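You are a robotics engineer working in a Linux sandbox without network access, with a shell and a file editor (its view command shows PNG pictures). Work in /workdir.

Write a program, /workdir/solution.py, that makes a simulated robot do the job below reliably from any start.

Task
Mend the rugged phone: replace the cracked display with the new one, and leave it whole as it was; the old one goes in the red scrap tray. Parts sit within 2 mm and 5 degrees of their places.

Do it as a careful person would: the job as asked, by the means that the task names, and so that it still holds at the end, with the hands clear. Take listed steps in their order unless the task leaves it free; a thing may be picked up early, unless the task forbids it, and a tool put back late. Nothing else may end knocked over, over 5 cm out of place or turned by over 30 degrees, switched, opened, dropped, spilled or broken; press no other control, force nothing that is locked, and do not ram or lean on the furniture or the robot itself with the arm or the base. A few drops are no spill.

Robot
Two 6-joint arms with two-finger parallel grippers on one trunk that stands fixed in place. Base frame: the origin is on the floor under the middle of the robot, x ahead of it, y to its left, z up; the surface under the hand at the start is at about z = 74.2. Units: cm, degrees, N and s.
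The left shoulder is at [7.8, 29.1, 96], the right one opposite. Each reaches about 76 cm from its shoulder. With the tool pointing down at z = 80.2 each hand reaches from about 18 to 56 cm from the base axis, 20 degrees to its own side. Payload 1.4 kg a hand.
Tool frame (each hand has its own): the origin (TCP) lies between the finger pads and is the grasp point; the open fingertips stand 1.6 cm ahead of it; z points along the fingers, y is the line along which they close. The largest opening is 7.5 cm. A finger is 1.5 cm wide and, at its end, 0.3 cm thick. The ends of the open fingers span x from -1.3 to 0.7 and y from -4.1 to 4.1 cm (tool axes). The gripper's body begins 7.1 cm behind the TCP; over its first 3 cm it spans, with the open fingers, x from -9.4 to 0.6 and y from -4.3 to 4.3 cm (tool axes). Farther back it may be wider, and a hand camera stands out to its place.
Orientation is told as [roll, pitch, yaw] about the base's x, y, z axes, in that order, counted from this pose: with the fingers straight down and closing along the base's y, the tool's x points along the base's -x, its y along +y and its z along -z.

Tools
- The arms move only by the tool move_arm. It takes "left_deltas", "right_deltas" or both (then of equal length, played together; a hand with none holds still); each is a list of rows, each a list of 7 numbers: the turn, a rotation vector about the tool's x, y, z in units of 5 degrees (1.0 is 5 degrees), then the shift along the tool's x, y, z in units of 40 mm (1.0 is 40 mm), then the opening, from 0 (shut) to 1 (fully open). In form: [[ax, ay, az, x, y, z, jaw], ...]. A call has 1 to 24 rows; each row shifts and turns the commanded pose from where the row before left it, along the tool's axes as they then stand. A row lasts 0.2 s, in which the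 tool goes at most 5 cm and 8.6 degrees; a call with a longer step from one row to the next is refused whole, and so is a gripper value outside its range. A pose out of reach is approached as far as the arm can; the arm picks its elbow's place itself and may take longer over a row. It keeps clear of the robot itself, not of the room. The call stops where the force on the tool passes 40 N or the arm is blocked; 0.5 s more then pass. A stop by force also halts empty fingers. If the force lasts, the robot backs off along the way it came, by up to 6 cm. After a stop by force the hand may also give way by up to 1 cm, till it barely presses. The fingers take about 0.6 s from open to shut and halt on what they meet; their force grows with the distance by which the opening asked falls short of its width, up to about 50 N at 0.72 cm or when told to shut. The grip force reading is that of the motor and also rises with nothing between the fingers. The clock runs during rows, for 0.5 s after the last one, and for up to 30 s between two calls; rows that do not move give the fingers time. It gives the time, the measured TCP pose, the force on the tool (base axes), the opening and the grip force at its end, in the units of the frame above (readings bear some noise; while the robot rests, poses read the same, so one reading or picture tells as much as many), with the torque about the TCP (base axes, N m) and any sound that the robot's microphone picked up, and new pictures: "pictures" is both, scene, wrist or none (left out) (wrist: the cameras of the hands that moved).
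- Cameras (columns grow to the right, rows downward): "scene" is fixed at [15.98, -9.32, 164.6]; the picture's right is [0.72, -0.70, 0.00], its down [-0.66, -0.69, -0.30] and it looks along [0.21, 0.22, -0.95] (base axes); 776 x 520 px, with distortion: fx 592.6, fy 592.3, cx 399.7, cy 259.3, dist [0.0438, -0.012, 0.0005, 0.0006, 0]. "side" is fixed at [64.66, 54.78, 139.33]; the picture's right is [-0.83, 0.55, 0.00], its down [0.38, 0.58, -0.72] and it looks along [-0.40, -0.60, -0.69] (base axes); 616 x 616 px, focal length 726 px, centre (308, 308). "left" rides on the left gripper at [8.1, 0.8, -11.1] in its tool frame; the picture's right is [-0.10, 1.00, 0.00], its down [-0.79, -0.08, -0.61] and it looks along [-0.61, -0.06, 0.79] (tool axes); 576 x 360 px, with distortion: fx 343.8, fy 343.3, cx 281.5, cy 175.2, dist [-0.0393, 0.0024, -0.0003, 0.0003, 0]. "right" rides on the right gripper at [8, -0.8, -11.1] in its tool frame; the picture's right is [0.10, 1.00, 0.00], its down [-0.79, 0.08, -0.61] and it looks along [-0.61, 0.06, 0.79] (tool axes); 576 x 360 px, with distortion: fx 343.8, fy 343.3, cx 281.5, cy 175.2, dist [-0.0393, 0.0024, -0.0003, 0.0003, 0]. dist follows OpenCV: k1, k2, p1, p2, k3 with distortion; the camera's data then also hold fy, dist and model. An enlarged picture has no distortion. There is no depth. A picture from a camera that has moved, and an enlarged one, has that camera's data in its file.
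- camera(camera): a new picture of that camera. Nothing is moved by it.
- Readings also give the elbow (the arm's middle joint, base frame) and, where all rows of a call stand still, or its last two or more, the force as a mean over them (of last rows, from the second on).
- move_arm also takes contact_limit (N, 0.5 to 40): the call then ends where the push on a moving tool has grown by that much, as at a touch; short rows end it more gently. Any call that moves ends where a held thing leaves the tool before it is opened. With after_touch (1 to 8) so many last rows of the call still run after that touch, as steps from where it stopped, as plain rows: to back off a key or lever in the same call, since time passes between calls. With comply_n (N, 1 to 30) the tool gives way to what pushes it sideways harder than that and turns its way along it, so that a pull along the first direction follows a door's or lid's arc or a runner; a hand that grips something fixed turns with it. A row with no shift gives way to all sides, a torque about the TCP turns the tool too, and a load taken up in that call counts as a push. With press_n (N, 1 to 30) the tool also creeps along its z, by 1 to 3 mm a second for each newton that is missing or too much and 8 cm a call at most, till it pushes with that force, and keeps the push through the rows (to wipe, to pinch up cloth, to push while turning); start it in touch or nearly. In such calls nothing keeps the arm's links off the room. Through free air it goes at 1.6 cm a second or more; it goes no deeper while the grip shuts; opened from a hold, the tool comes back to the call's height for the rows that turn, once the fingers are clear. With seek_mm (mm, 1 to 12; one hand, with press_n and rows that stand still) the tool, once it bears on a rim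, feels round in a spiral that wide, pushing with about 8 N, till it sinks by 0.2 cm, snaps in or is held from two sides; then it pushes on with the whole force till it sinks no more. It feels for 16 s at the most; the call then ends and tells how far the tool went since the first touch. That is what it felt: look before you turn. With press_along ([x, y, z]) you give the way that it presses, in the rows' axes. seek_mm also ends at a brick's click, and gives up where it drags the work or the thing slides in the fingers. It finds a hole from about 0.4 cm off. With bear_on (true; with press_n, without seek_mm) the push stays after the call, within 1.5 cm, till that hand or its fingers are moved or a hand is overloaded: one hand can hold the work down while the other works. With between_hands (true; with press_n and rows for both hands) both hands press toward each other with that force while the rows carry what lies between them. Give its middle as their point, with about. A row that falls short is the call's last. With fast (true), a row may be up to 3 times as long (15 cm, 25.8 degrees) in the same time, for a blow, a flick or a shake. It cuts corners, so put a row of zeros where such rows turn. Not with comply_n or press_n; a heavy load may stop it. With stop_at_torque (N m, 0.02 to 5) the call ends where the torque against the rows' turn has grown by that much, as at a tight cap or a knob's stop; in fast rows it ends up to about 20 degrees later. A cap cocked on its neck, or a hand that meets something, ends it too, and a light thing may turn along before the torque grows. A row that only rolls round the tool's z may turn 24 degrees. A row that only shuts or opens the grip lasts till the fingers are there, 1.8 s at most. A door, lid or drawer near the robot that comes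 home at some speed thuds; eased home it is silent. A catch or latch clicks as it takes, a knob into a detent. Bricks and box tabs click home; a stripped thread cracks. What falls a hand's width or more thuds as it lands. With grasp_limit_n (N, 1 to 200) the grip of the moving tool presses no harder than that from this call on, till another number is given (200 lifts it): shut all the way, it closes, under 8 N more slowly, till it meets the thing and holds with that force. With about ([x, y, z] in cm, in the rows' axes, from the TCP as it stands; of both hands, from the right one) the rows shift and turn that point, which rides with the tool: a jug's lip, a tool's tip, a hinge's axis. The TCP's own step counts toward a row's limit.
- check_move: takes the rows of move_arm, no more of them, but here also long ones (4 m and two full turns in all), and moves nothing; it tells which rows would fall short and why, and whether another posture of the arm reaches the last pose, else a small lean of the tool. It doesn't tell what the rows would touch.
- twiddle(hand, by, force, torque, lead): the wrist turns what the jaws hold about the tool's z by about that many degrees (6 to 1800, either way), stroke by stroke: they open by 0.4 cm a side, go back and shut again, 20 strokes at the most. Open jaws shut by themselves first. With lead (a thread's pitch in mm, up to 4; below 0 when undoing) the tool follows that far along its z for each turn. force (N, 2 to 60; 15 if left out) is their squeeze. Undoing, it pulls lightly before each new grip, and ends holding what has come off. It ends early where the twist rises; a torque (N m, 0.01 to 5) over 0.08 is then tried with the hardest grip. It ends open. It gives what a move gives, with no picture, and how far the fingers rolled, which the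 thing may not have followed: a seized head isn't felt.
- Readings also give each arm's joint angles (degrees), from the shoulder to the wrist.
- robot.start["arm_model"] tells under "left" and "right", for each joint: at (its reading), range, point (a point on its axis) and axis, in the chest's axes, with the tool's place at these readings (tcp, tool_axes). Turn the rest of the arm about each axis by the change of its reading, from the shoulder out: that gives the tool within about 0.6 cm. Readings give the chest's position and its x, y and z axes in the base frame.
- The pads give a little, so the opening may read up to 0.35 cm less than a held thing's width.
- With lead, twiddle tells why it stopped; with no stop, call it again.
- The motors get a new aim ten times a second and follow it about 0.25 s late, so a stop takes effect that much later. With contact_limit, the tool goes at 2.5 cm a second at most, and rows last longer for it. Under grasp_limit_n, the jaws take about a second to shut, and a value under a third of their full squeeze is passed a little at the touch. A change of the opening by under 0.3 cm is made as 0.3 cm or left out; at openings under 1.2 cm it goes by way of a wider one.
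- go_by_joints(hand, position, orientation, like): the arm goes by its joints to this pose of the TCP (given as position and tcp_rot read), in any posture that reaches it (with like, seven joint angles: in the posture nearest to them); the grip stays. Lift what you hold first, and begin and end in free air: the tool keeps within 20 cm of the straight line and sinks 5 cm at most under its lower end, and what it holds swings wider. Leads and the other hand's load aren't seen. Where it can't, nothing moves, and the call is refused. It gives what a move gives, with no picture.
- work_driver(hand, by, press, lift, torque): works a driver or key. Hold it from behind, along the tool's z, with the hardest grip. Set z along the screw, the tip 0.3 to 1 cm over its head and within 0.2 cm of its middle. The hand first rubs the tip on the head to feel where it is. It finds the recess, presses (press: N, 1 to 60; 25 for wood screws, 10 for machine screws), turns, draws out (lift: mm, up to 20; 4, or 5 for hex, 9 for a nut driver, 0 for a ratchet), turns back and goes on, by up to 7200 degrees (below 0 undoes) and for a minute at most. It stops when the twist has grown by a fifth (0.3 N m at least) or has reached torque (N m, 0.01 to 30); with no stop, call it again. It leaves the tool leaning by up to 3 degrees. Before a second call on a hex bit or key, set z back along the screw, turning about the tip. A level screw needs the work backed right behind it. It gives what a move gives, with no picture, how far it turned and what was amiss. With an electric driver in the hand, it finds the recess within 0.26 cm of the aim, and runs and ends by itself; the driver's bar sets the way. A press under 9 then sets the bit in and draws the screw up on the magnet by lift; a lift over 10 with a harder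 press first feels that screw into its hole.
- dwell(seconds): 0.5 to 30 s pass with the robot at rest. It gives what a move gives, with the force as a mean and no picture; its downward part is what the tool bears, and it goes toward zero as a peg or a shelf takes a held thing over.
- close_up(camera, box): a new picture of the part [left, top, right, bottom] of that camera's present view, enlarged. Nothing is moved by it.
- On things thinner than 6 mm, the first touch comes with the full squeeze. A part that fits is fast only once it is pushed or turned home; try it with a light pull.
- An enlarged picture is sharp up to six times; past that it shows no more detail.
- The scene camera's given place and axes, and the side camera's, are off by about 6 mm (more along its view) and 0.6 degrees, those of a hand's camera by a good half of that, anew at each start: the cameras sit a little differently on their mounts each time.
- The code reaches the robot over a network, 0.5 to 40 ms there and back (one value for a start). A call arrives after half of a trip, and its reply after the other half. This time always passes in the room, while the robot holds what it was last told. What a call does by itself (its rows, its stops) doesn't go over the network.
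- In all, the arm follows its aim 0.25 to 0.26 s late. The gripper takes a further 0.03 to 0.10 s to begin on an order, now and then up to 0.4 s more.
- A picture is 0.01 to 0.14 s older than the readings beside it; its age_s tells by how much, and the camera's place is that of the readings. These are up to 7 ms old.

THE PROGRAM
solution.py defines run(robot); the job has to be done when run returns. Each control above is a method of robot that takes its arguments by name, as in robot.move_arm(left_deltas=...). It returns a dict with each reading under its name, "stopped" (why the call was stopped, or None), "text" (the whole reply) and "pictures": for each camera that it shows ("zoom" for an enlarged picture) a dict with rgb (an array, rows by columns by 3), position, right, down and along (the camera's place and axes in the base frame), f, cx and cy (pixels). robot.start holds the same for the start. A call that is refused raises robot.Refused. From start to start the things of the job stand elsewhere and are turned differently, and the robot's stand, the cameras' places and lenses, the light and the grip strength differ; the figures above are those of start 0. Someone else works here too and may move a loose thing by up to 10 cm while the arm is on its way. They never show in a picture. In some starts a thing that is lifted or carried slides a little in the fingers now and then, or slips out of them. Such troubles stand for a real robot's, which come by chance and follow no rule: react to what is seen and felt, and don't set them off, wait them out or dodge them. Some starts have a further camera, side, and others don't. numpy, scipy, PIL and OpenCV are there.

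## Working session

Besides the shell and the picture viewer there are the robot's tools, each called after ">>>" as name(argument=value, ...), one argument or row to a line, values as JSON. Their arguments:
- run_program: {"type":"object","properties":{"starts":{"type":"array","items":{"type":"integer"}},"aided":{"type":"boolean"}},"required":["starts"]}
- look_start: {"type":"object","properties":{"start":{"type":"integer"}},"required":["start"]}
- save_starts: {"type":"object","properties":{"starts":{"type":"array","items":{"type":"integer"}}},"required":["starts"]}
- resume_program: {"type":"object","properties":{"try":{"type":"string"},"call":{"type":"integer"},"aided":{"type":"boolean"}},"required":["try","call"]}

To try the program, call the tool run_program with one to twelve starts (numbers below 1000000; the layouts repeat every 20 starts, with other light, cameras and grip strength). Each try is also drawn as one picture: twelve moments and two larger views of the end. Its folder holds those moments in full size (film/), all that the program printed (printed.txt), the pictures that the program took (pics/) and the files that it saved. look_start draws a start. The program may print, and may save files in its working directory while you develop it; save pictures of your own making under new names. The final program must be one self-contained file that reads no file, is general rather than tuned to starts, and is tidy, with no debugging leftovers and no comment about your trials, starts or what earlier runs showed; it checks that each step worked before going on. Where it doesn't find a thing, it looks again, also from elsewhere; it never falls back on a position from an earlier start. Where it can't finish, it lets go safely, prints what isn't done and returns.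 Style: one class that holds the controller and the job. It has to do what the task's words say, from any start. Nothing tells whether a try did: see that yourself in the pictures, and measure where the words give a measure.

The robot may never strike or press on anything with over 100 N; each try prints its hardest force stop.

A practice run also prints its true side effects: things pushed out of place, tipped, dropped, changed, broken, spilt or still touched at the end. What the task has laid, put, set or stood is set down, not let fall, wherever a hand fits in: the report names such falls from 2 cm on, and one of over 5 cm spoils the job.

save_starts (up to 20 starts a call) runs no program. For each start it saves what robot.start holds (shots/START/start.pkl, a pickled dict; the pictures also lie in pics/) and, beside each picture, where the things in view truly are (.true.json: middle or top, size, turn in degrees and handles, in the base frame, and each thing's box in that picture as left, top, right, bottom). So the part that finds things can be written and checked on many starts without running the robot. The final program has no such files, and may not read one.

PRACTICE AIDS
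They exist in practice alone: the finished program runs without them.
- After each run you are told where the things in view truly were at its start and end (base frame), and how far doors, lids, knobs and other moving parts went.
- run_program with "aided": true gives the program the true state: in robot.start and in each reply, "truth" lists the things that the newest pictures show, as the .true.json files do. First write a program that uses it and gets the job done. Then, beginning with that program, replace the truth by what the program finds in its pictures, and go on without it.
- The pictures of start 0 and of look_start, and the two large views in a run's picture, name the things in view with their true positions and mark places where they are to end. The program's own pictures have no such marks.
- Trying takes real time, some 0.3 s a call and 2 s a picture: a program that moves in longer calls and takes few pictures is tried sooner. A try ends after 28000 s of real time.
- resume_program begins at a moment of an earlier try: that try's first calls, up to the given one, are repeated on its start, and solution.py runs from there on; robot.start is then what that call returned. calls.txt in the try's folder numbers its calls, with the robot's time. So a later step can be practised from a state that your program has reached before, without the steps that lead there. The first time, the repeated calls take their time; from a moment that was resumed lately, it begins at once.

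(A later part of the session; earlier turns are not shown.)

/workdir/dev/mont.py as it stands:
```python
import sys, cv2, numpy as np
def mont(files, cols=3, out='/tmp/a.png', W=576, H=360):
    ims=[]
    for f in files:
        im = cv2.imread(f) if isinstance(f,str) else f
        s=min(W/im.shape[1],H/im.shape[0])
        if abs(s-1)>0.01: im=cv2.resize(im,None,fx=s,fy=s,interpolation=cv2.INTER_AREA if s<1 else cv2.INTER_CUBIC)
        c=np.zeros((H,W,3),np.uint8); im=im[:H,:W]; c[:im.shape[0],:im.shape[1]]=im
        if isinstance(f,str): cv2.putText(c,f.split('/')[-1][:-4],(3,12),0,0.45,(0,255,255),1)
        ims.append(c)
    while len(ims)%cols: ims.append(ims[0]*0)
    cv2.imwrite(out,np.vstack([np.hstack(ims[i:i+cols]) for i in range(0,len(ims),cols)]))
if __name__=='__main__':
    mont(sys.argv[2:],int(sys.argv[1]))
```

```bash
cd /workdir; ls; ls dev; ls runs; cat dev/p1.py
```

```text
dev
pics
runs
shots
solution.py
start0
base.py
ctl0.py
dv.py
e11.py
e12.py
e13.py
e14.py
e15.py
e16.py
e17.py
e18.py
e19.py
e20.py
e21.py
e22.py
e23.py
e24.py
e25.py
e26.py
fing.py
geo1.py
geo2.py
hand.py
harness.py
kfit.py
lag.py
lag2.py
mont.py
p1.py
p2.py
plot.py
res.py
search.py
search2.py
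t1.py
tab.py
top.py
vis0.py
002_start15
003_start15
004_start15
005_start15
006_start15
007_start15
008_start1
008_start15
008_start19
009_start15
010_start15
011_start15
012_start15
013_start15
014_start15
015_start15
016_start15
017_start15
018_start15
019_start15
020_start15
021_start15
022_start15
023_start15
024_start15
025_start15
"""Replace the cracked display of a rugged phone.

The left hand takes the phone apart and builds it up again. The right hand holds the phone down
while the snap fits are pulled off, and lays the old display in the scrap tray. Every grasp and
every fit is steered by matching the parts' edges in the hand camera's pictures.
Units are cm, degrees and N. A pose is a 4 x 4 matrix.
"""
import itertools

import cv2
import numpy as np
from scipy.spatial import ConvexHull
from scipy.spatial.transform import Rotation


# ---------------------------------------------------------------- geometry

DOWN = np.diag([-1., 1., -1.])      # the tool's axes with the fingers straight down


def pose(place=(0, 0, 0), axes=None):
    T = np.eye(4)
    T[:3, 3] = place
    if axes is not None:
        T[:3, :3] = axes
    return T


def turn(x=0., y=0., z=0.):
    return Rotation.from_euler('xyz', [x, y, z], degrees=True).as_matrix()


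def rise(height):
    return pose([0, 0, height])


def inv(T):
    return pose(-T[:3, :3].T @ T[:3, 3], T[:3, :3].T)


def apply(T, points):
    return np.asarray(points) @ T[:3, :3].T + T[:3, 3]


def twist(v):
    return pose(v[:3], Rotation.from_rotvec(v[3:], degrees=True).as_matrix())


def gap(A, B):
    """The shift and the rotation vector that lead from pose B to pose A."""
    turned = Rotation.from_matrix(A[:3, :3] @ B[:3, :3].T).as_rotvec(degrees=True)
    return np.r_[A[:3, 3] - B[:3, 3], turned]


def stepped(T, v):
    return pose(T[:3, 3] + v[:3], twist(v)[:3, :3] @ T[:3, :3])


def between(A, B, step, angle):
    """Evenly spaced poses from just after A up to B."""
    v = gap(B, A)
    count = max(1, int(np.ceil(max(np.linalg.norm(v[:3]) / step, np.linalg.norm(v[3:]) / angle))))
    return [stepped(A, v * (i + 1) / count) for i in range(count)]


def heading(T):
    return np.degrees(np.arctan2(T[1, 0], T[0, 0]))


def flat(x, y, z, yaw):
    return pose([x, y, z], turn(z=yaw))


def corners(x, y, z):
    return np.array(list(itertools.product(x, y, z)), float)


# ---------------------------------------------------------------- the arms

JOINTS = [0, 1, 3, 4, 5, 6]                         # the six joints among the seven readings
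STIFFNESS = np.array([80., 80, 80, 10, 10, 10])     # N m per radian
FRICTION = [[.5, 1.35, .8, .6, .62, .62],           # degrees by which a joint trails, going up
            [.5, 1.8, 1., .62, .62, .62]]           # and going down


def arm_model(start, hand):
    model = start['arm_model'][hand]
    chest = pose(start['chest position'], np.array(start['chest axes']).T)
    axis = np.array(model['axis'])[JOINTS] @ chest[:3, :3].T
    tool = pose(model['tcp'], Rotation.from_matrix(np.array(model['tool_axes']).T).as_matrix())
    return dict(at=np.array(model['at'])[JOINTS], range=np.array(model['range'])[JOINTS],
                point=apply(chest, np.array(model['point'])[JOINTS]),
                axis=axis / np.linalg.norm(axis, axis=1)[:, None], tool=chest @ tool)


def chain(arm, q):
    """The tool's pose, and a point on each joint's axis and its direction."""
    turns = Rotation.from_rotvec(arm['axis'] * (q - arm['at'])[:, None], degrees=True).as_matrix()
    T, points, axes = np.eye(4), [], []
    for point, axis, R in zip(arm['point'], arm['axis'], turns):
        points.append(apply(T, point))
        axes.append(T[:3, :3] @ axis)
        T = T @ pose(point - R @ point, R)
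    return T @ arm['tool'], np.array(points), np.array(axes)


def forward(arm, q):
    return chain(arm, q)[0]


def jacobian(arm, q):
    T, points, axes = chain(arm, q)
    return np.vstack([np.radians(np.cross(axes, T[:3, 3] - points)).T, axes.T])


def inverse(arm, T, q):
    """Joint angles near q that give the pose T, or None."""
    q = np.array(q, float)
    for _ in range(25):
        error = gap(T, forward(arm, q))
        if np.abs(error).max() < 1e-3:
            return q
        J = jacobian(arm, q)
        step = np.linalg.solve(J.T @ J + 1e-5 * np.eye(6), J.T @ error)
        q += step * min(1, 25 / np.abs(step).max())
        q[2] = max(q[2], 15)
    return None


def posture(arm, T):
    """The elbow-up joint angles that give the pose T, or None if a joint would be near its end."""
    wrist = apply(T, [-4.4, 0, -16.6]) - arm['point'][0]
    swing = -np.degrees(np.arctan2(wrist[1], wrist[0]))
    q = inverse(arm, T, [swing, 40, 85, 45, 90, 0])
    if q is None:
        return None
    q[5] = (q[5] + 180) % 360 - 180
    inside = (q > arm['range'][:, 0] + 5) & (q < arm['range'][:, 1] - 5)
    return q if inside.all() and q[2] > 35 else None


def pushing(arm, q, force):
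    """The commanded pose that makes the soft joints, standing at q, push with this force."""
    torque = np.degrees(jacobian(arm, q)[:3].T @ force) / 100
    return forward(arm, q + np.degrees(torque / STIFFNESS))


# ---------------------------------------------------------------- what the things look like

# Colour, and how much darker and brighter than that it may appear next to its neighbours.
MATERIALS = dict(
    mat=((118, 138, 120), .7, 1.05), blue=((38, 61, 102), .65, 1.2), yellow=((148, 151, 44), .55, 1.1),
    orange=((203, 97, 28), .4, 1.1), grey=((88, 90, 88), .55, 1.4), black=((22, 22, 22), .5, 1.5),
    glass=((16, 16, 16), .4, 14), metal=((130, 132, 130), .45, 1.8), deck=((95, 96, 94), .8, 1.3),
    cell=((52, 52, 52), .8, 1.15), board=((30, 88, 48), .7, 1.2), red=((150, 52, 48), .5, 1.3),
    hole=((45, 47, 45), .4, 1.6), finger=((42, 42, 42), .6, 1.2))
NAMES = list(MATERIALS)
FINGER = NAMES.index('finger')


def tones(rgb):
    """Brightness, red against green and yellow against blue, on a log scale."""
    r, g, b = np.moveaxis(np.log(np.asarray(rgb, np.float32) + 14), -1, 0)
    return np.stack([(r + g + b) / 5, r - g, (r + g) / 2 - b], -1)


TONE = tones([colour for colour, _, _ in MATERIALS.values()])
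BRIGHTNESS = tones([[np.multiply(colour, k) for k in span] for colour, *span in MATERIALS.values()])[..., 0]


def block(material, x, y, z, radius=0., edges=True, step=.22):
    """An upright block with rounded corners: its bounding planes and points along its edges."""
    middle = np.array([np.mean(x), np.mean(y), np.mean(z)])
    core = np.array([np.ptp(x), np.ptp(y), np.ptp(z)]) / 2 - [radius, radius, 0]
    around = np.arange(16) * np.pi / 8
    normals = np.r_[np.c_[np.cos(around), np.sin(around), 0 * around], [[0, 0, 1], [0, 0, -1]]]
    offsets = normals @ middle + np.abs(normals) @ core + radius * (normals[:, 2] == 0)
    points, tangents = [], []
    for k in range(4 if edges else 0):
        out = turn(z=90 * k)[:, 0].round()
        along = np.array([-out[1], out[0], 0])
        depth, half = abs(out @ core), abs(along @ core)
        count = int(2 * half / step)
        rim = [(out * (depth + radius) + along * half * (2 * (i + .5) / count - 1), out) for i in range(count)]
        count = int(np.ceil(2.4 * radius / step))
        for angle in (np.arange(count) + .5) / max(count, 1) * np.pi / 2:
            normal = out * np.cos(angle) + along * np.sin(angle)
            rim.append((out * depth + along * half + normal * radius, normal))
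        for (point, normal), level in itertools.product(rim, (core[2], -core[2])[:1 + (core[2] > .03)]):
            points.append(middle + point + [0, 0, level])
            tangents.append([-normal[1], normal[0], 0])
    return dict(material=NAMES.index(material), normals=normals, offsets=offsets,
                points=np.reshape(points, (-1, 3)), tangents=np.reshape(tangents, (-1, 3)))


def lump(material, points):
    """A convex body that hides what lies behind it."""
    planes = np.resize(np.unique(ConvexHull(points).equations.round(5), axis=0), (18, 4))
    return dict(material=NAMES.index(material), normals=planes[:, :3], offsets=-planes[:, 3],
                points=np.zeros((0, 3)), tangents=np.zeros((0, 3)))


def span(half):
    return -half, half


def fixture_shape():
    shape = [block('blue', span(9.2), span(4.55), (0, .78), .82),
             block('black', span(5.2), span(1.9), (.78, 1.4), edges=False),
             lump('yellow', [[x, y, z] for x, y in ((7.5, -1.1), (7.5, 1.1), (8.9, 0)) for z in (.7, .8)])]
    for a, b in itertools.product((1, -1), repeat=2):
        shape += [block('black', (a * 5.75, a * 7.74), (b * 2.95, b * 3.38), (.78, 1.75)),
                  block('black', (a * 7.3, a * 7.74), (b * 1.3, b * 3.38), (.78, 1.75)),
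                  block('metal', (a * 8.2, a * 8.9), (b * 3.55, b * 4.25), (.78, .98), .35, edges=False)]
    return shape


def body_shape():
    shape = [block('black', span(7.2), span(2.85), (1.4, 2.38), .49),
             block('deck', span(7.2), span(2.85), (2.38, 2.4), .49),
             block('cell', (-4.33, 1.38), span(2.), (2.4, 2.41), .3),
             block('board', (2.08, 4.6), span(2.), (2.4, 2.41), .2),
             block('orange', (5.2, 5.62), span(1.74), (2.4, 2.41))]
    for a in (1, -1):
        shape += [block('black', (a * 5.69, a * 6.48), span(2.42), (2.4, 2.5)),
                  block('black', span(4.98), (a * 2.55, a * 2.665), (2.4, 2.55))]
        shape += [block('metal', (a * 5.8, a * 6.2), (b * 1.4, b * 1.8), (2.5, 2.86), .2, edges=False) for b in (1, -1)]
    return shape


def display_shape():
    return [block('metal', span(5.19), span(2.5), (0, .46), .3),
            block('glass', span(5.19), span(2.5), (.46, .48), .3),
            block('orange', (5, 5.65), span(1.74), (0, .1)),
            block('metal', (-5.65, -5), span(1.74), (0, .1))]


def bracket_shape():
    return [block('metal', span(.52), span(2.19), (0, .39))] + [
        block('hole', span(.27), (b * 1.33, b * 1.87), (.39, .4), .27, step=.12) for b in (1, -1)]


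def bezel_shape():
    shape = [block('black', (5.36, 5.52), span(.8), (.7, .71), edges=False)]
    for a in (1, -1):
        shape += [block('yellow', span(6.7), (a * 2.29, a * 3), (.52, .7)),
                  block('yellow', span(6.7), (a * 2.72, a * 3), (0, .52)),
                  block('yellow', (a * 5.02, a * 6.7), span(2.5), (.52, .7)),
                  block('yellow', (a * 6.2, a * 7.2), span(3), (0, .7), .48)]
    return shape


def bumper_shape(material, end):
    return [block(material, span(.85), span(3.3), (.87, 1.28), .15),
            block(material, (end * .6, end * .85), span(3.05), (0, .87))] + [
        block(material, span(.85), (b * 3.05, b * 3.3), (0, .87)) for b in (1, -1)]


def finger_shape(opening, margin=.15):
    levels = [(1.6 + margin, -.45, .3), (.2, -1.75, .65), (-2, -3.7, 1.7), (-7.1, -9.4, 4.2)]
    return [lump('finger', [[x, side * y, z] for z, back, thick in pair for x in (back - margin, .65 + margin)
                            for y in (opening / 2 - margin, opening / 2 + thick + margin)])
            for side in (1, -1) for pair in zip(levels, levels[1:])] + [
        lump('finger', corners((-9.6, .8), span(6), (-12, -6.5)))]


def finger_outline(opening):
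    """Points along the fingers' outline as the hand camera sees it, and their tangents."""
    lines = [((-1.711, .006, .2), (-.504, .016, 1.618), 8), ((-.504, .016, 1.618), (.6, .016, 1.608), 8),
             ((.62, .14, 1.6), (.62, .22, 1.6), 4), ((.65, .271, 1.55), (.65, .55, 0), 12)]
    points, tangents = [], []
    for side, (a, b, count) in itertools.product((1, -1), lines):
        a, b = (np.add(end, [0, opening / 2, 0]) * [1, side, 1] for end in (a, b))
        points += list(np.linspace(a + .12 * (b - a), b - .12 * (b - a), count))
        tangents += [(a - b) * side] * count
    return np.array(points), np.array(tangents)


# ---------------------------------------------------------------- matching edges in a picture

def make_view(picture):
    """A picture without distortion, with its camera's data."""
    rgb, f = picture['rgb'], picture['f']
    centre = np.array([picture['cx'], picture['cy']]) - .5
    if 'dist' in picture:
        lens = [np.array([[f, 0, centre[0]], [0, fy, centre[1]], [0, 0, 1]]) for fy in (picture['fy'], f)]
        rgb = cv2.undistort(rgb, lens[0], np.array(picture['dist']), None, lens[1])
    axes = Rotation.from_matrix(np.c_[picture['right'], picture['down'], picture['along']]).as_matrix()
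    return dict(rgb=rgb.astype(np.float32), f=f, centre=centre, size=np.array(rgb.shape[1::-1]),
                pose=pose(picture['position'], axes))


def pixels(view, points):
    return points[..., :2] / np.maximum(points[..., 2:], 1e-3) * view['f'] + view['centre']


def read_at(image, uv):
    uv = uv.astype(np.float32)
    return cv2.remap(image, uv[..., 0], uv[..., 1], cv2.INTER_LINEAR, borderMode=cv2.BORDER_REPLICATE)


def placed(scene, name):
    """The pose of a node of a scene in the frame of the scene's root."""
    return placed(scene, scene[name]['on']) @ scene[name]['pose'] if name in scene else np.eye(4)


def cast(view, scene, uv):
    """The depth and the material of what each pixel shows; the mat where it shows nothing else."""
    rays = np.c_[(uv - view['centre']) / view['f'], np.ones(len(uv))].astype(np.float32)
    depth, material = np.full(len(uv), 1e3), np.zeros(len(uv), int)
    for name, node in scene.items():
        T = placed(scene, name)
        for solid in node.get('shape', ()):
            normals = solid['normals'] @ T[:3, :3].T
            slope = normals.astype(np.float32) @ rays.T + 1e-9
            reach = (solid['offsets'] + normals @ T[:3, 3]).astype(np.float32)[:, None] / slope
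            enter, leave = np.where(slope < 0, reach, -1e3).max(0), np.where(slope > 0, reach, 1e3).min(0)
            hit = (0 < enter) & (enter < leave) & (enter < depth - 1e-3)
            depth[hit], material[hit] = enter[hit], solid['material']
    return depth, material


def project_edges(view, T, points, tangents):
    uv = pixels(view, apply(T, points))
    along = pixels(view, apply(T, points + .01 * tangents)) - uv
    along /= np.linalg.norm(along, axis=1)[:, None] + 1e-9
    return dict(points=points, uv=uv, normal=np.c_[-along[:, 1], along[:, 0]], depth=apply(T, points)[:, 2])


def chosen(samples, keep):
    return {key: value[keep] for key, value in samples.items()}


def visible_edges(view, scene, names):
    """The points on these things' edges that show as a border between two materials."""
    found = []
    for name in names:
        points, tangents = (np.concatenate([solid[key] for solid in scene[name]['shape']])
                            for key in ('points', 'tangents'))
        found.append(dict(project_edges(view, placed(scene, name), points, tangents),
                          name=np.full(len(points), name)))
    S = {key: np.concatenate([part[key] for part in found]) for key in found[0]}
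    S = chosen(S, (S['depth'] > 1) & (S['uv'] > 5).all(1) & (S['uv'] < view['size'] - 6).all(1))
    beside = S['uv'] + np.array([-3.5, -1, 1, 3.5])[:, None, None] * S['normal']
    depth, material = (a.reshape(4, -1) for a in cast(view, scene, beside.reshape(-1, 2)))
    S['a'], S['b'] = material[1], material[2]
    in_front = (np.abs(depth[1:3] - S['depth']) < .08 + 4 * S['depth'] / view['f']).any(0)
    border = (material[0] == S['a']) & (S['a'] != S['b']) & (S['b'] == material[3])
    return chosen(S, in_front & border & (material != FINGER).all(0))


def likeness(S, change):
    """How much each change of tone looks like the border between its sample's two materials."""
    a, b = S['a'][:, None], S['b'][:, None]
    expected = np.broadcast_to(TONE[b] - TONE[a], change.shape).copy()
    size = np.clip(np.linalg.norm(expected, axis=-1), .25, .6)
    expected[..., 0] = np.clip(change[..., 0], BRIGHTNESS[b, 0] - BRIGHTNESS[a, 1], BRIGHTNESS[b, 1] - BRIGHTNESS[a, 0])
    along = (change * expected).sum(-1) / (np.linalg.norm(expected, axis=-1) + 1e-3)
    cosine = along / (np.linalg.norm(change, axis=-1) + .01)
    return np.sqrt(np.clip(along / size, 0, 1.3)) * np.clip(cosine, 0, 1) ** 3


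def find_edges(view, S, reach):
    """Search across each sample for its border; gives where it is and how good it looks."""
    if not len(S['uv']):
        return S['uv'], np.zeros(0)
    steps = np.arange(-reach - 4, reach + 4.01, .5)
    line = S['uv'][:, None] + steps[:, None] * S['normal'][:, None]
    profile = sum(read_at(view['rgb'], line + k * S['normal'][:, None, ::-1] * [1, -1]) for k in (-1.5, 0, 1.5)) / 3
    tone = tones(profile)
    score = likeness(S, tone[:, 12:-4] - tone[:, 4:-12])
    best = (score * (1 - .35 * (steps[8:-8] / reach) ** 2)).argmax(1)
    rows = np.arange(len(best))
    quality = score[rows, best]
    for _ in range(2):
        window = profile[rows[:, None], best[:, None] + np.arange(2, 15)]
        before, after = window[:, :2].mean(1, keepdims=True), window[:, -2:].mean(1, keepdims=True)
        share = ((window - before) * (after - before)).sum(2) / (((after - before) ** 2).sum(2) + 1e-3)
        offset = steps[best + 8] + (.5 - np.clip(share[:, 1:-1], -.2, 1.2)).sum(1) / 2
        best = np.clip(np.round((offset + reach) * 2).astype(int), 0, score.shape[1] - 1)
    return S['uv'] + offset[:, None] * S['normal'], quality


def find_shift(view, S, reach, scale=3):
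    """The shift of the whole picture, up to reach pixels, under which the samples match best."""
    if not len(S['uv']):
        return np.zeros(2)
    small = cv2.resize(view['rgb'], None, fx=1 / scale, fy=1 / scale, interpolation=cv2.INTER_AREA)
    small = cv2.GaussianBlur(tones(small), (0, 0), .7)
    grid = np.arange(-(reach // scale), reach // scale + 1) * scale
    shifts = np.stack(np.meshgrid(grid, grid), -1).reshape(-1, 2)
    S = chosen(S, np.linspace(0, len(S['uv']) - 1, min(160, len(S['uv']))).astype(int))
    sides = [read_at(small, ((S['uv'] + k * S['normal'])[:, None] + shifts + .5) / scale - .5) for k in (-4, 4)]
    score = likeness(S, sides[1] - sides[0]).mean(0)
    return shifts[(score * (1 - .15 * (shifts ** 2).sum(1) / reach ** 2)).argmax()]


def adjust(view, scene, priors, S, seen, quality, tolerance):
    """Move the scene's free nodes so that the samples fall on the borders seen; gives the misses."""
    def carried_by(name, node):
        return name == node or name in scene and carried_by(scene[name]['on'], node)

    groups = {name: S['name'] == name for name in set(S['name'])}
    for _ in range(5):
        points = np.zeros_like(S['points'])
        for name, rows in groups.items():
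            points[rows] = apply(placed(scene, name), S['points'][rows])
        miss = ((pixels(view, points) - seen) * S['normal']).sum(1)
        depth = points[:, 2:]
        slope = np.c_[S['normal'], -(S['normal'] * points[:, :2] / depth).sum(1)] * view['f'] / depth
        columns, drift = [], []
        for node, (start, spread) in priors.items():
            T = placed(scene, node)
            rows = np.isin(S['name'], [name for name in groups if carried_by(name, node)])
            lever = np.radians(np.cross(points - T[:3, 3], slope))
            columns.append(np.c_[slope @ T[:3, :3], lever @ T[:3, :3]] * rows[:, None])
            drift.append(gap(inv(start) @ scene[node]['pose'], np.eye(4)))
        J = np.hstack(columns)
        firmness = 1 / np.concatenate([spread for _, spread in priors.values()]) ** 2
        weight = (quality > .4) * quality / (1 + (miss / tolerance) ** 2) ** 2 / (1.5 * tolerance) ** 2
        step = -np.linalg.solve(J.T @ (J * weight[:, None]) + np.diag(firmness),
                                J.T @ (weight * miss) + firmness * np.concatenate(drift))
        for node, v in zip(priors, step.reshape(-1, 6)):
            scene[node]['pose'] = scene[node]['pose'] @ twist(v)
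    return miss


def track(view, scene, names, spreads, search=0):
    """Fit the nodes named in spreads, each within its six spreads, to the edges of the named things.

    With search, the things may be that many pixels off. Gives each thing's number of visible
    edge points and the share of them that match."""
    priors = {node: (scene[node]['pose'], np.array(spread, float)) for node, spread in spreads.items()}
    if search:
        S = visible_edges(view, scene, names)
        adjust(view, scene, priors, S, S['uv'] + find_shift(view, S, search), np.ones(len(S['uv'])), 8.)
    for reach in (12, 7, 4, 3):
        S = visible_edges(view, scene, names)
        seen, quality = find_edges(view, S, reach)
        miss = adjust(view, scene, priors, S, seen, quality, max(1., reach / 3))
    good = (quality > .4) & (np.abs(miss) < 1.3)
    return {name: ((S['name'] == name).sum(), good[S['name'] == name].sum() / max(1, (S['name'] == name).sum()))
            for name in names}
```

```bash
cd /workdir; cat dev/p2.py; cat dev/harness.py; cat dev/e26.py; cat dev/dv.py
```

```text
# ---------------------------------------------------------------- the parts

def part(shape, seat, length, width, height, tips, opening, entry, play):
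    """A part's shape, its seat on the body, its half length, half width and height, how high above
    its foot the fingertips take it and how wide they open for it, the height over its seat at
    which it enters, and how far off it may be when it does."""
    return dict(shape=shape, seat=pose(seat), length=length, width=width, height=height, tips=tips,
                opening=opening, entry=entry, play=play)


PARTS = {
    'grey bumper': part(bumper_shape('grey', -1), (-6.65, 0, 2.25), .85, 3.3, 1.3, .45, 7.5, .9, .06),
    'orange bumper': part(bumper_shape('orange', 1), (6.65, 0, 2.25), .85, 3.3, 1.3, .45, 7.5, .9, .06),
    'bezel': part(bezel_shape(), (0, 0, 2.4), 7.2, 3., .7, .05, 7.3, .5, .06),
    'near bracket': part(bracket_shape(), (-6, 0, 2.5), .52, 2.19, .4, .07, 5.7, .4, .07),
    'far bracket': part(bracket_shape(), (6, 0, 2.5), .52, 2.19, .4, .07, 5.7, .4, .07),
    'cracked display': part(display_shape(), (0, 0, 2.4), 5.65, 2.5, .5, .25, 6.3, .15, .05),
    'new display': part(display_shape(), (0, 0, 2.4), 5.65, 2.5, .5, .2, 6.3, .15, .05)}

CLOSE_VIEW, LONG_VIEW = [130, 0, 430, 190], [85, 0, 475, 244]       # boxes in a hand camera's picture


def grasp_pose(name, lean, along=0.):
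    """The tool's pose in a part's frame, leaning forward by lean, with the fingers at its two sides."""
    axes = turn(y=-lean) @ DOWN
    tip = np.array([.05 + .01 * lean, 0, 1.6])
    height = PARTS[name]['tips'] + (.62 - tip[0]) * np.sin(np.radians(lean))
    return pose([along, 0, height] - axes @ tip, axes)


class Mender:
    """The controller of both arms, what is known of the bench, and the job."""

    def __init__(self, robot):
        self.robot = robot
        self.reply = robot.start
        self.heard = ''
        hands = ('left', 'right')
        self.arm = {hand: arm_model(robot.start, hand) for hand in hands}
        self.aim = {hand: self.reading(hand) for hand in hands}
        self.jaw = {hand: 1. for hand in hands}
        self.friction = {hand: np.array(FRICTION) for hand in hands}
        self.bias = {hand: (np.zeros(3), np.eye(3)) for hand in hands}      # true against read pose
        self.in_camera = {}                                                 # each tool, seen from its camera
        self.things = {}                                                    # name: what it is on, pose, shape

    # ------------------------------------------------------------ readings

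    def reading(self, hand):
        return pose(self.reply[hand + '_position'], turn(*self.reply[hand + '_tcp_rot']) @ DOWN)

    def opening(self, hand):
        return self.reply[hand + '_gripper_width']

    def joints(self, hand):
        """The joint readings, refined by the finer reading of the tool's place."""
        q = np.array(self.reply[hand + '_joint angles'])[JOINTS]
        weight = np.array([6., 6, 6, 1, 1, 1])
        rows = np.r_[jacobian(self.arm[hand], q) * weight[:, None], np.eye(6)]
        error = np.r_[gap(self.reading(hand), forward(self.arm[hand], q)) * weight, np.zeros(6)]
        return q + np.linalg.lstsq(rows, error, rcond=None)[0]

    def tool(self, hand):
        """Where the tool truly is."""
        shift, twist_axes = self.bias[hand]
        return pose(shift) @ self.reading(hand) @ pose(axes=twist_axes)

    def as_read(self, hand, T):
        """What the readings will say when the tool truly is at T."""
        shift, twist_axes = self.bias[hand]
        return pose(-shift) @ T @ pose(axes=twist_axes.T)

    def where(self, name):
        on = self.things[name]['on']
        base = np.eye(4) if on == 'bench' else self.tool(on) if on in self.arm else self.where(on)
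        return base @ self.things[name]['pose']

    def put(self, name, on, T):
        """Note that a thing now is at T, on the bench, on the phone's body or in a hand."""
        base = np.eye(4) if on == 'bench' else self.tool(on) if on in self.arm else self.where(on)
        self.things[name].update(on=on, pose=inv(base) @ T)

    def seat(self, name):
        return self.where('body') @ PARTS[name]['seat']

    # ------------------------------------------------------------ moving

    def command(self, hand, way, **options):
        """Send the arm's aim along these poses."""
        rows = []
        for goal in way:
            for T in between(self.aim[hand], goal, 4.8, 8.3):
                v, axes = gap(T, self.aim[hand]), self.aim[hand][:3, :3]
                rows.append([*map(float, axes.T @ v[3:] / 5), *map(float, axes.T @ v[:3] / 4), self.jaw[hand]])
                self.aim[hand] = T
        for first in range(0, len(rows), 24):
            self.reply = self.robot.move_arm(**{hand + '_deltas': rows[first:first + 24]}, **options)
            self.heard += self.reply['text'].partition('heard:')[2]
            if self.reply['stopped'] or 'out of reach' in self.reply['text']:
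                raise RuntimeError(f"the {hand} arm fell short ({self.reply['stopped'] or 'out of reach'})")

    def leading(self, hand, q, direction):
        """The aim that makes the joints come to q in these directions, or rest there."""
        up, down = self.friction[hand]
        return forward(self.arm[hand], q + np.where(direction > 0, up, np.where(direction < 0, -down, (up - down) / 2)))

    def glide(self, hand, *goals, step=2.):
        """Move in straight lines through these true poses."""
        arm, q = self.arm[hand], self.joints(hand)
        T, way = forward(arm, q), []
        for goal in goals:
            for T in between(T, self.as_read(hand, goal), step, 3 * step):
                before, q = q, inverse(arm, T, q)
                if q is None or q[2] < 20:
                    raise RuntimeError(f'the {hand} arm cannot reach that far')
                way.append(self.leading(hand, q, (q - before) * (np.abs(q - before) > .03)))
        self.command(hand, way + way[-1:])

    def nudge(self, hand, goal, tolerance, learn=True):
        """One small move toward a true pose, by those joints that do more good than their jitter does harm."""
        q = self.joints(hand)
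        J = jacobian(self.arm[hand], q)
        effect, error = J / tolerance[:, None], gap(self.as_read(hand, goal), self.reading(hand)) / tolerance
        jitter = np.c_[np.linalg.solve(J, np.diag([.035] * 3 + [.05] * 3)), .05 * np.eye(6)]
        options = []
        for moved in list(itertools.product((False, True), repeat=6))[1:]:
            change, moved = np.zeros(6), np.array(moved)
            change[moved] = np.linalg.lstsq(effect[:, moved], error, rcond=None)[0]
            cost = ((error - effect @ change) ** 2).sum() + ((effect[:, moved] @ jitter[moved]) ** 2).sum()
            options.append((cost, change))
        change = min(options, key=lambda option: option[0])[1]
        self.command(hand, [self.leading(hand, q + change, change)])
        if learn:
            short = (q + change - self.joints(hand)) * np.sign(change)
            known = self.friction[hand]
            known[(change < 0).astype(int), range(6)] += .3 * np.clip(short, -.3, .3)
            known[:] = np.clip(known, np.multiply(FRICTION, .5), np.multiply(FRICTION, 1.6))

    def settle(self, hand, goal, tolerance, tries=10):
        """Nudge the tool until it is within these six tolerances of a true pose."""
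        tolerance = np.array(tolerance, float)
        for _ in range(tries):
            if (np.abs(gap(goal, self.tool(hand))) < tolerance).all():
                return
            self.nudge(hand, goal, tolerance)

    def creep(self, hand, goal, beyond, tolerance, step=.12):
        """Sink to a true pose and up to beyond under it, till something bears the hand; gives the height left."""
        height = self.tool(hand)[2, 3] - goal[2, 3]
        while height > -beyond:
            height = max(height - step, -beyond)
            self.nudge(hand, rise(height) @ goal, np.array(tolerance, float), learn=False)
            if self.tool(hand)[2, 3] - goal[2, 3] > height + .3:
                break
        return self.tool(hand)[2, 3] - goal[2, 3]

    def relax(self, hand):
        self.command(hand, [self.leading(hand, self.joints(hand), np.zeros(6))])

    def grip(self, hand, opening, force=25):
        self.jaw[hand] = opening / 7.5
        self.command(hand, [self.aim[hand]] * 3, grasp_limit_n=force)

    # ------------------------------------------------------------ looking

    def picture(self, camera, box=None):
        if box:
            return make_view(self.robot.close_up(camera=camera, box=box)['pictures']['zoom'])
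        return make_view(self.robot.camera(camera=camera)['pictures'][camera])

    def calibrate(self, hand):
        """Find the fingers in the hand's own camera, over bare mat."""
        self.grip(hand, 5.3)
        view = self.picture(hand, CLOSE_VIEW)
        scene = {hand: dict(on='camera', pose=inv(view['pose']) @ self.reading(hand))}
        priors = {hand: (scene[hand]['pose'], np.array([.5, .5, .5, .3, .3, .3]))}
        points, tangents = finger_outline(self.opening(hand))
        for reach in (45, 12, 7, 4, 3):
            S = project_edges(view, scene[hand]['pose'], points, tangents)
            S.update(name=np.full(len(points), hand), a=np.full(len(points), FINGER), b=np.zeros(len(points), int))
            if reach > 12:
                seen, quality = S['uv'] + find_shift(view, S, reach), np.ones(len(points))
            else:
                seen, quality = find_edges(view, S, reach)
            miss = adjust(view, scene, priors, S, seen, quality, min(8, max(1, reach / 3)))
        self.in_camera[hand] = scene[hand]['pose']
        return ((quality > .4) & (np.abs(miss) < 1.3)).mean() > .6

    def scene(self, hand):
        """All known things as a scene whose root is a hand's camera."""
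        scene = {name: dict(thing) for name, thing in self.things.items()}
        for other in self.arm:
            scene[other] = dict(on='bench', pose=self.tool(other), shape=finger_shape(self.opening(other), .6))
        scene[hand] = dict(on='camera', pose=self.in_camera[hand], shape=finger_shape(self.opening(hand)))
        scene['slack'] = dict(on=hand, pose=np.eye(4))
        scene['bench'] = dict(on='slack', pose=inv(self.tool(hand)))
        return scene

    def match(self, hand, view, names, spreads, search=0):
        """Track these things in a hand's picture and keep the result; gives how well each matched."""
        scene = self.scene(hand)
        shares = track(view, scene, names, spreads, search)
        truly, read = inv(scene['slack']['pose'] @ scene['bench']['pose']), self.reading(hand)
        self.bias[hand] = (truly[:3, 3] - read[:3, 3], read[:3, :3].T @ truly[:3, :3])
        for name in set(spreads) & set(self.things):
            self.things[name]['pose'] = scene[name]['pose']
        return shares

    def on_phone(self):
        return [name for name, thing in self.things.items() if thing['on'] == 'body']

    def look_at_phone(self, hand, box, search=0, held=None):
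        view = self.picture(hand, box)
        names = ['fixture', 'body'] + self.on_phone()
        spreads = dict(slack=[1, 1, 1, 3, 3, 3] if search else [.2, .2, .2, .7, .7, .7], body=[.05, .05, 1e-3, 1e-2, 1e-2, .4])
        shares = self.match(hand, view, names, spreads, search)
        if held:
            shares.update(self.match(hand, view, [held], {held: [.15, .05, .08, .4, 2, .5]}))
        return shares

# ---- development harness
import pickle, os
np.set_printoptions(precision=2,suppress=True,linewidth=170)
class Proxy:
    def __init__(s,robot,n0=0): s._r=robot; s.n=n0; s.start=robot.start; s.Refused=robot.Refused; s.log=[]; s.pic=None
    def __getattr__(s,k):
        f=getattr(s._r,k)
        def g(**kw):
            r=f(**kw); s.n+=1
            if k in('camera','close_up'):
                p=r['pictures']['zoom' if k=='close_up' else kw['camera']]; cv2.imwrite(f'v{s.n:04d}.png',p['rgb'][:,:,::-1]); s.pic=(s.n,kw['camera'],{a:b for a,b in p.items() if a!='rgb'})
            elif k!='check_move':
                s.log.append(dict(n=s.n,kw=kw,rep={a:b for a,b in r.items() if a not in('pictures','truth','text')}))
                if 'heard' in r['text']: print(f'   [{s.n}] HEARD',r['text'].split('heard:')[1].strip()[:60])
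                if r['stopped']: print(f'   [{s.n}] STOPPED',r['stopped'])
                if 'out of reach' in r['text']: print(f'   [{s.n}] REACH',r['text'].split('out of reach')[1][20:170])
            return r
        return g
_track=track; TRACKS=[]; PROXY=[]
def strip(scene): return {k:dict(on=v['on'],pose=v['pose'],w=None) for k,v in scene.items()}
def track(view,scene,names,spreads,search=0):
    before=strip(scene); r=_track(view,scene,names,spreads,search); m=PROXY[1]
    TRACKS.append(dict(pic=PROXY[0].pic,before=before,after=strip(scene),names=names,spreads=spreads,search=search,r=r,w={h:m.opening(h) for h in m.arm})); return r
KEEP=('aim','jaw','friction','bias','in_camera','heard')
def snapshot(m,tag):
    d={k:v for k,v in m.__dict__.items() if k not in('robot','reply','arm')}
    pickle.dump(d,open(f'state{m.robot.n:04d}.pkl','wb')); print(f'[{m.robot.n}] t={m.reply["time_s"]:.0f}',tag)
def begin(robot,state=None,n0=0,cls=None):
    if state: n0=int(state[-8:-4])
    p=Proxy(robot,n0); m=(cls or Mender)(p); PROXY[:]=[p,m]
    if state:
        m.__dict__.update(pickle.load(open('/workdir/runs/'+state,'rb')))
        for k,t in m.things.items():
            if k in PARTS: t['shape']=PARTS[k]['shape']
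            if k=='body': t['shape']=body_shape()
            if k=='fixture': t['shape']=fixture_shape()
    return m
def finish(m): pickle.dump(dict(calls=m.robot.log,tracks=TRACKS),open('log.pkl','wb'))
def sh(r): return ' '.join(f"{k.split()[0][:5]}:{v[0]}/{v[1]:.2f}" for k,v in r.items())
def off(m,name): return gap(inv(m.seat(name))@m.where(name),np.eye(4))
def run(robot):
    m=begin(robot,n0=N0); h='left'
    try: go(m,h)
    finally: finish(m)
N0=208
def go(m,h):
    m.in_camera[h]=[l['cal'] for l in pickle.load(open('/workdir/runs/020_start15/log.pkl','rb')) if l.get('cal') is not None][-1]
    L=[l for l in pickle.load(open('/workdir/runs/022_start15/log.pkl','rb'))]
    m.aim[h]=L[N0-138-1+0]['cmd'] if 0 else None
import sys; sys.path.insert(0,'/workdir/dev')
exec(open('/workdir/dev/p1.py').read())
import pickle
from mont import mont
np.set_printoptions(precision=2,suppress=True,linewidth=170)
def drawfit(view,scene,names,z=1):
    S=visible_edges(view,scene,names); M,q=find_edges(view,S,3)
    im=cv2.resize((255*(view['rgb'][:,:,::-1]/255)**.7).astype(np.uint8),None,fx=z,fy=z,interpolation=cv2.INTER_CUBIC)
    for i,u in enumerate(S['uv']):
        good=q[i]>.4 and abs((M[i]-u)@S['normal'][i])<1.3
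        cv2.circle(im,tuple(np.round(((u+.5)*z-.5)*16).astype(int)),16,(0,255,0) if good else (255,0,255) if q[i]>.4 else (0,0,255),-1,cv2.LINE_AA,4)
    return im
def oldview(run,name):
    l=[l for l in pickle.load(open(run+'/log.pkl','rb')) if l['tag']==name][0]
    v=make_view(dict(l['pic'],rgb=cv2.imread(f'{run}/{name}.png')[:,:,::-1].copy())); h=l['cam']
    P=pose(l['last'][h+'_position'],turn(*l['last'][h+'_tcp_rot'])@DOWN)
    return v,P,l['cal'],l['last'][h+'_gripper_width']
```

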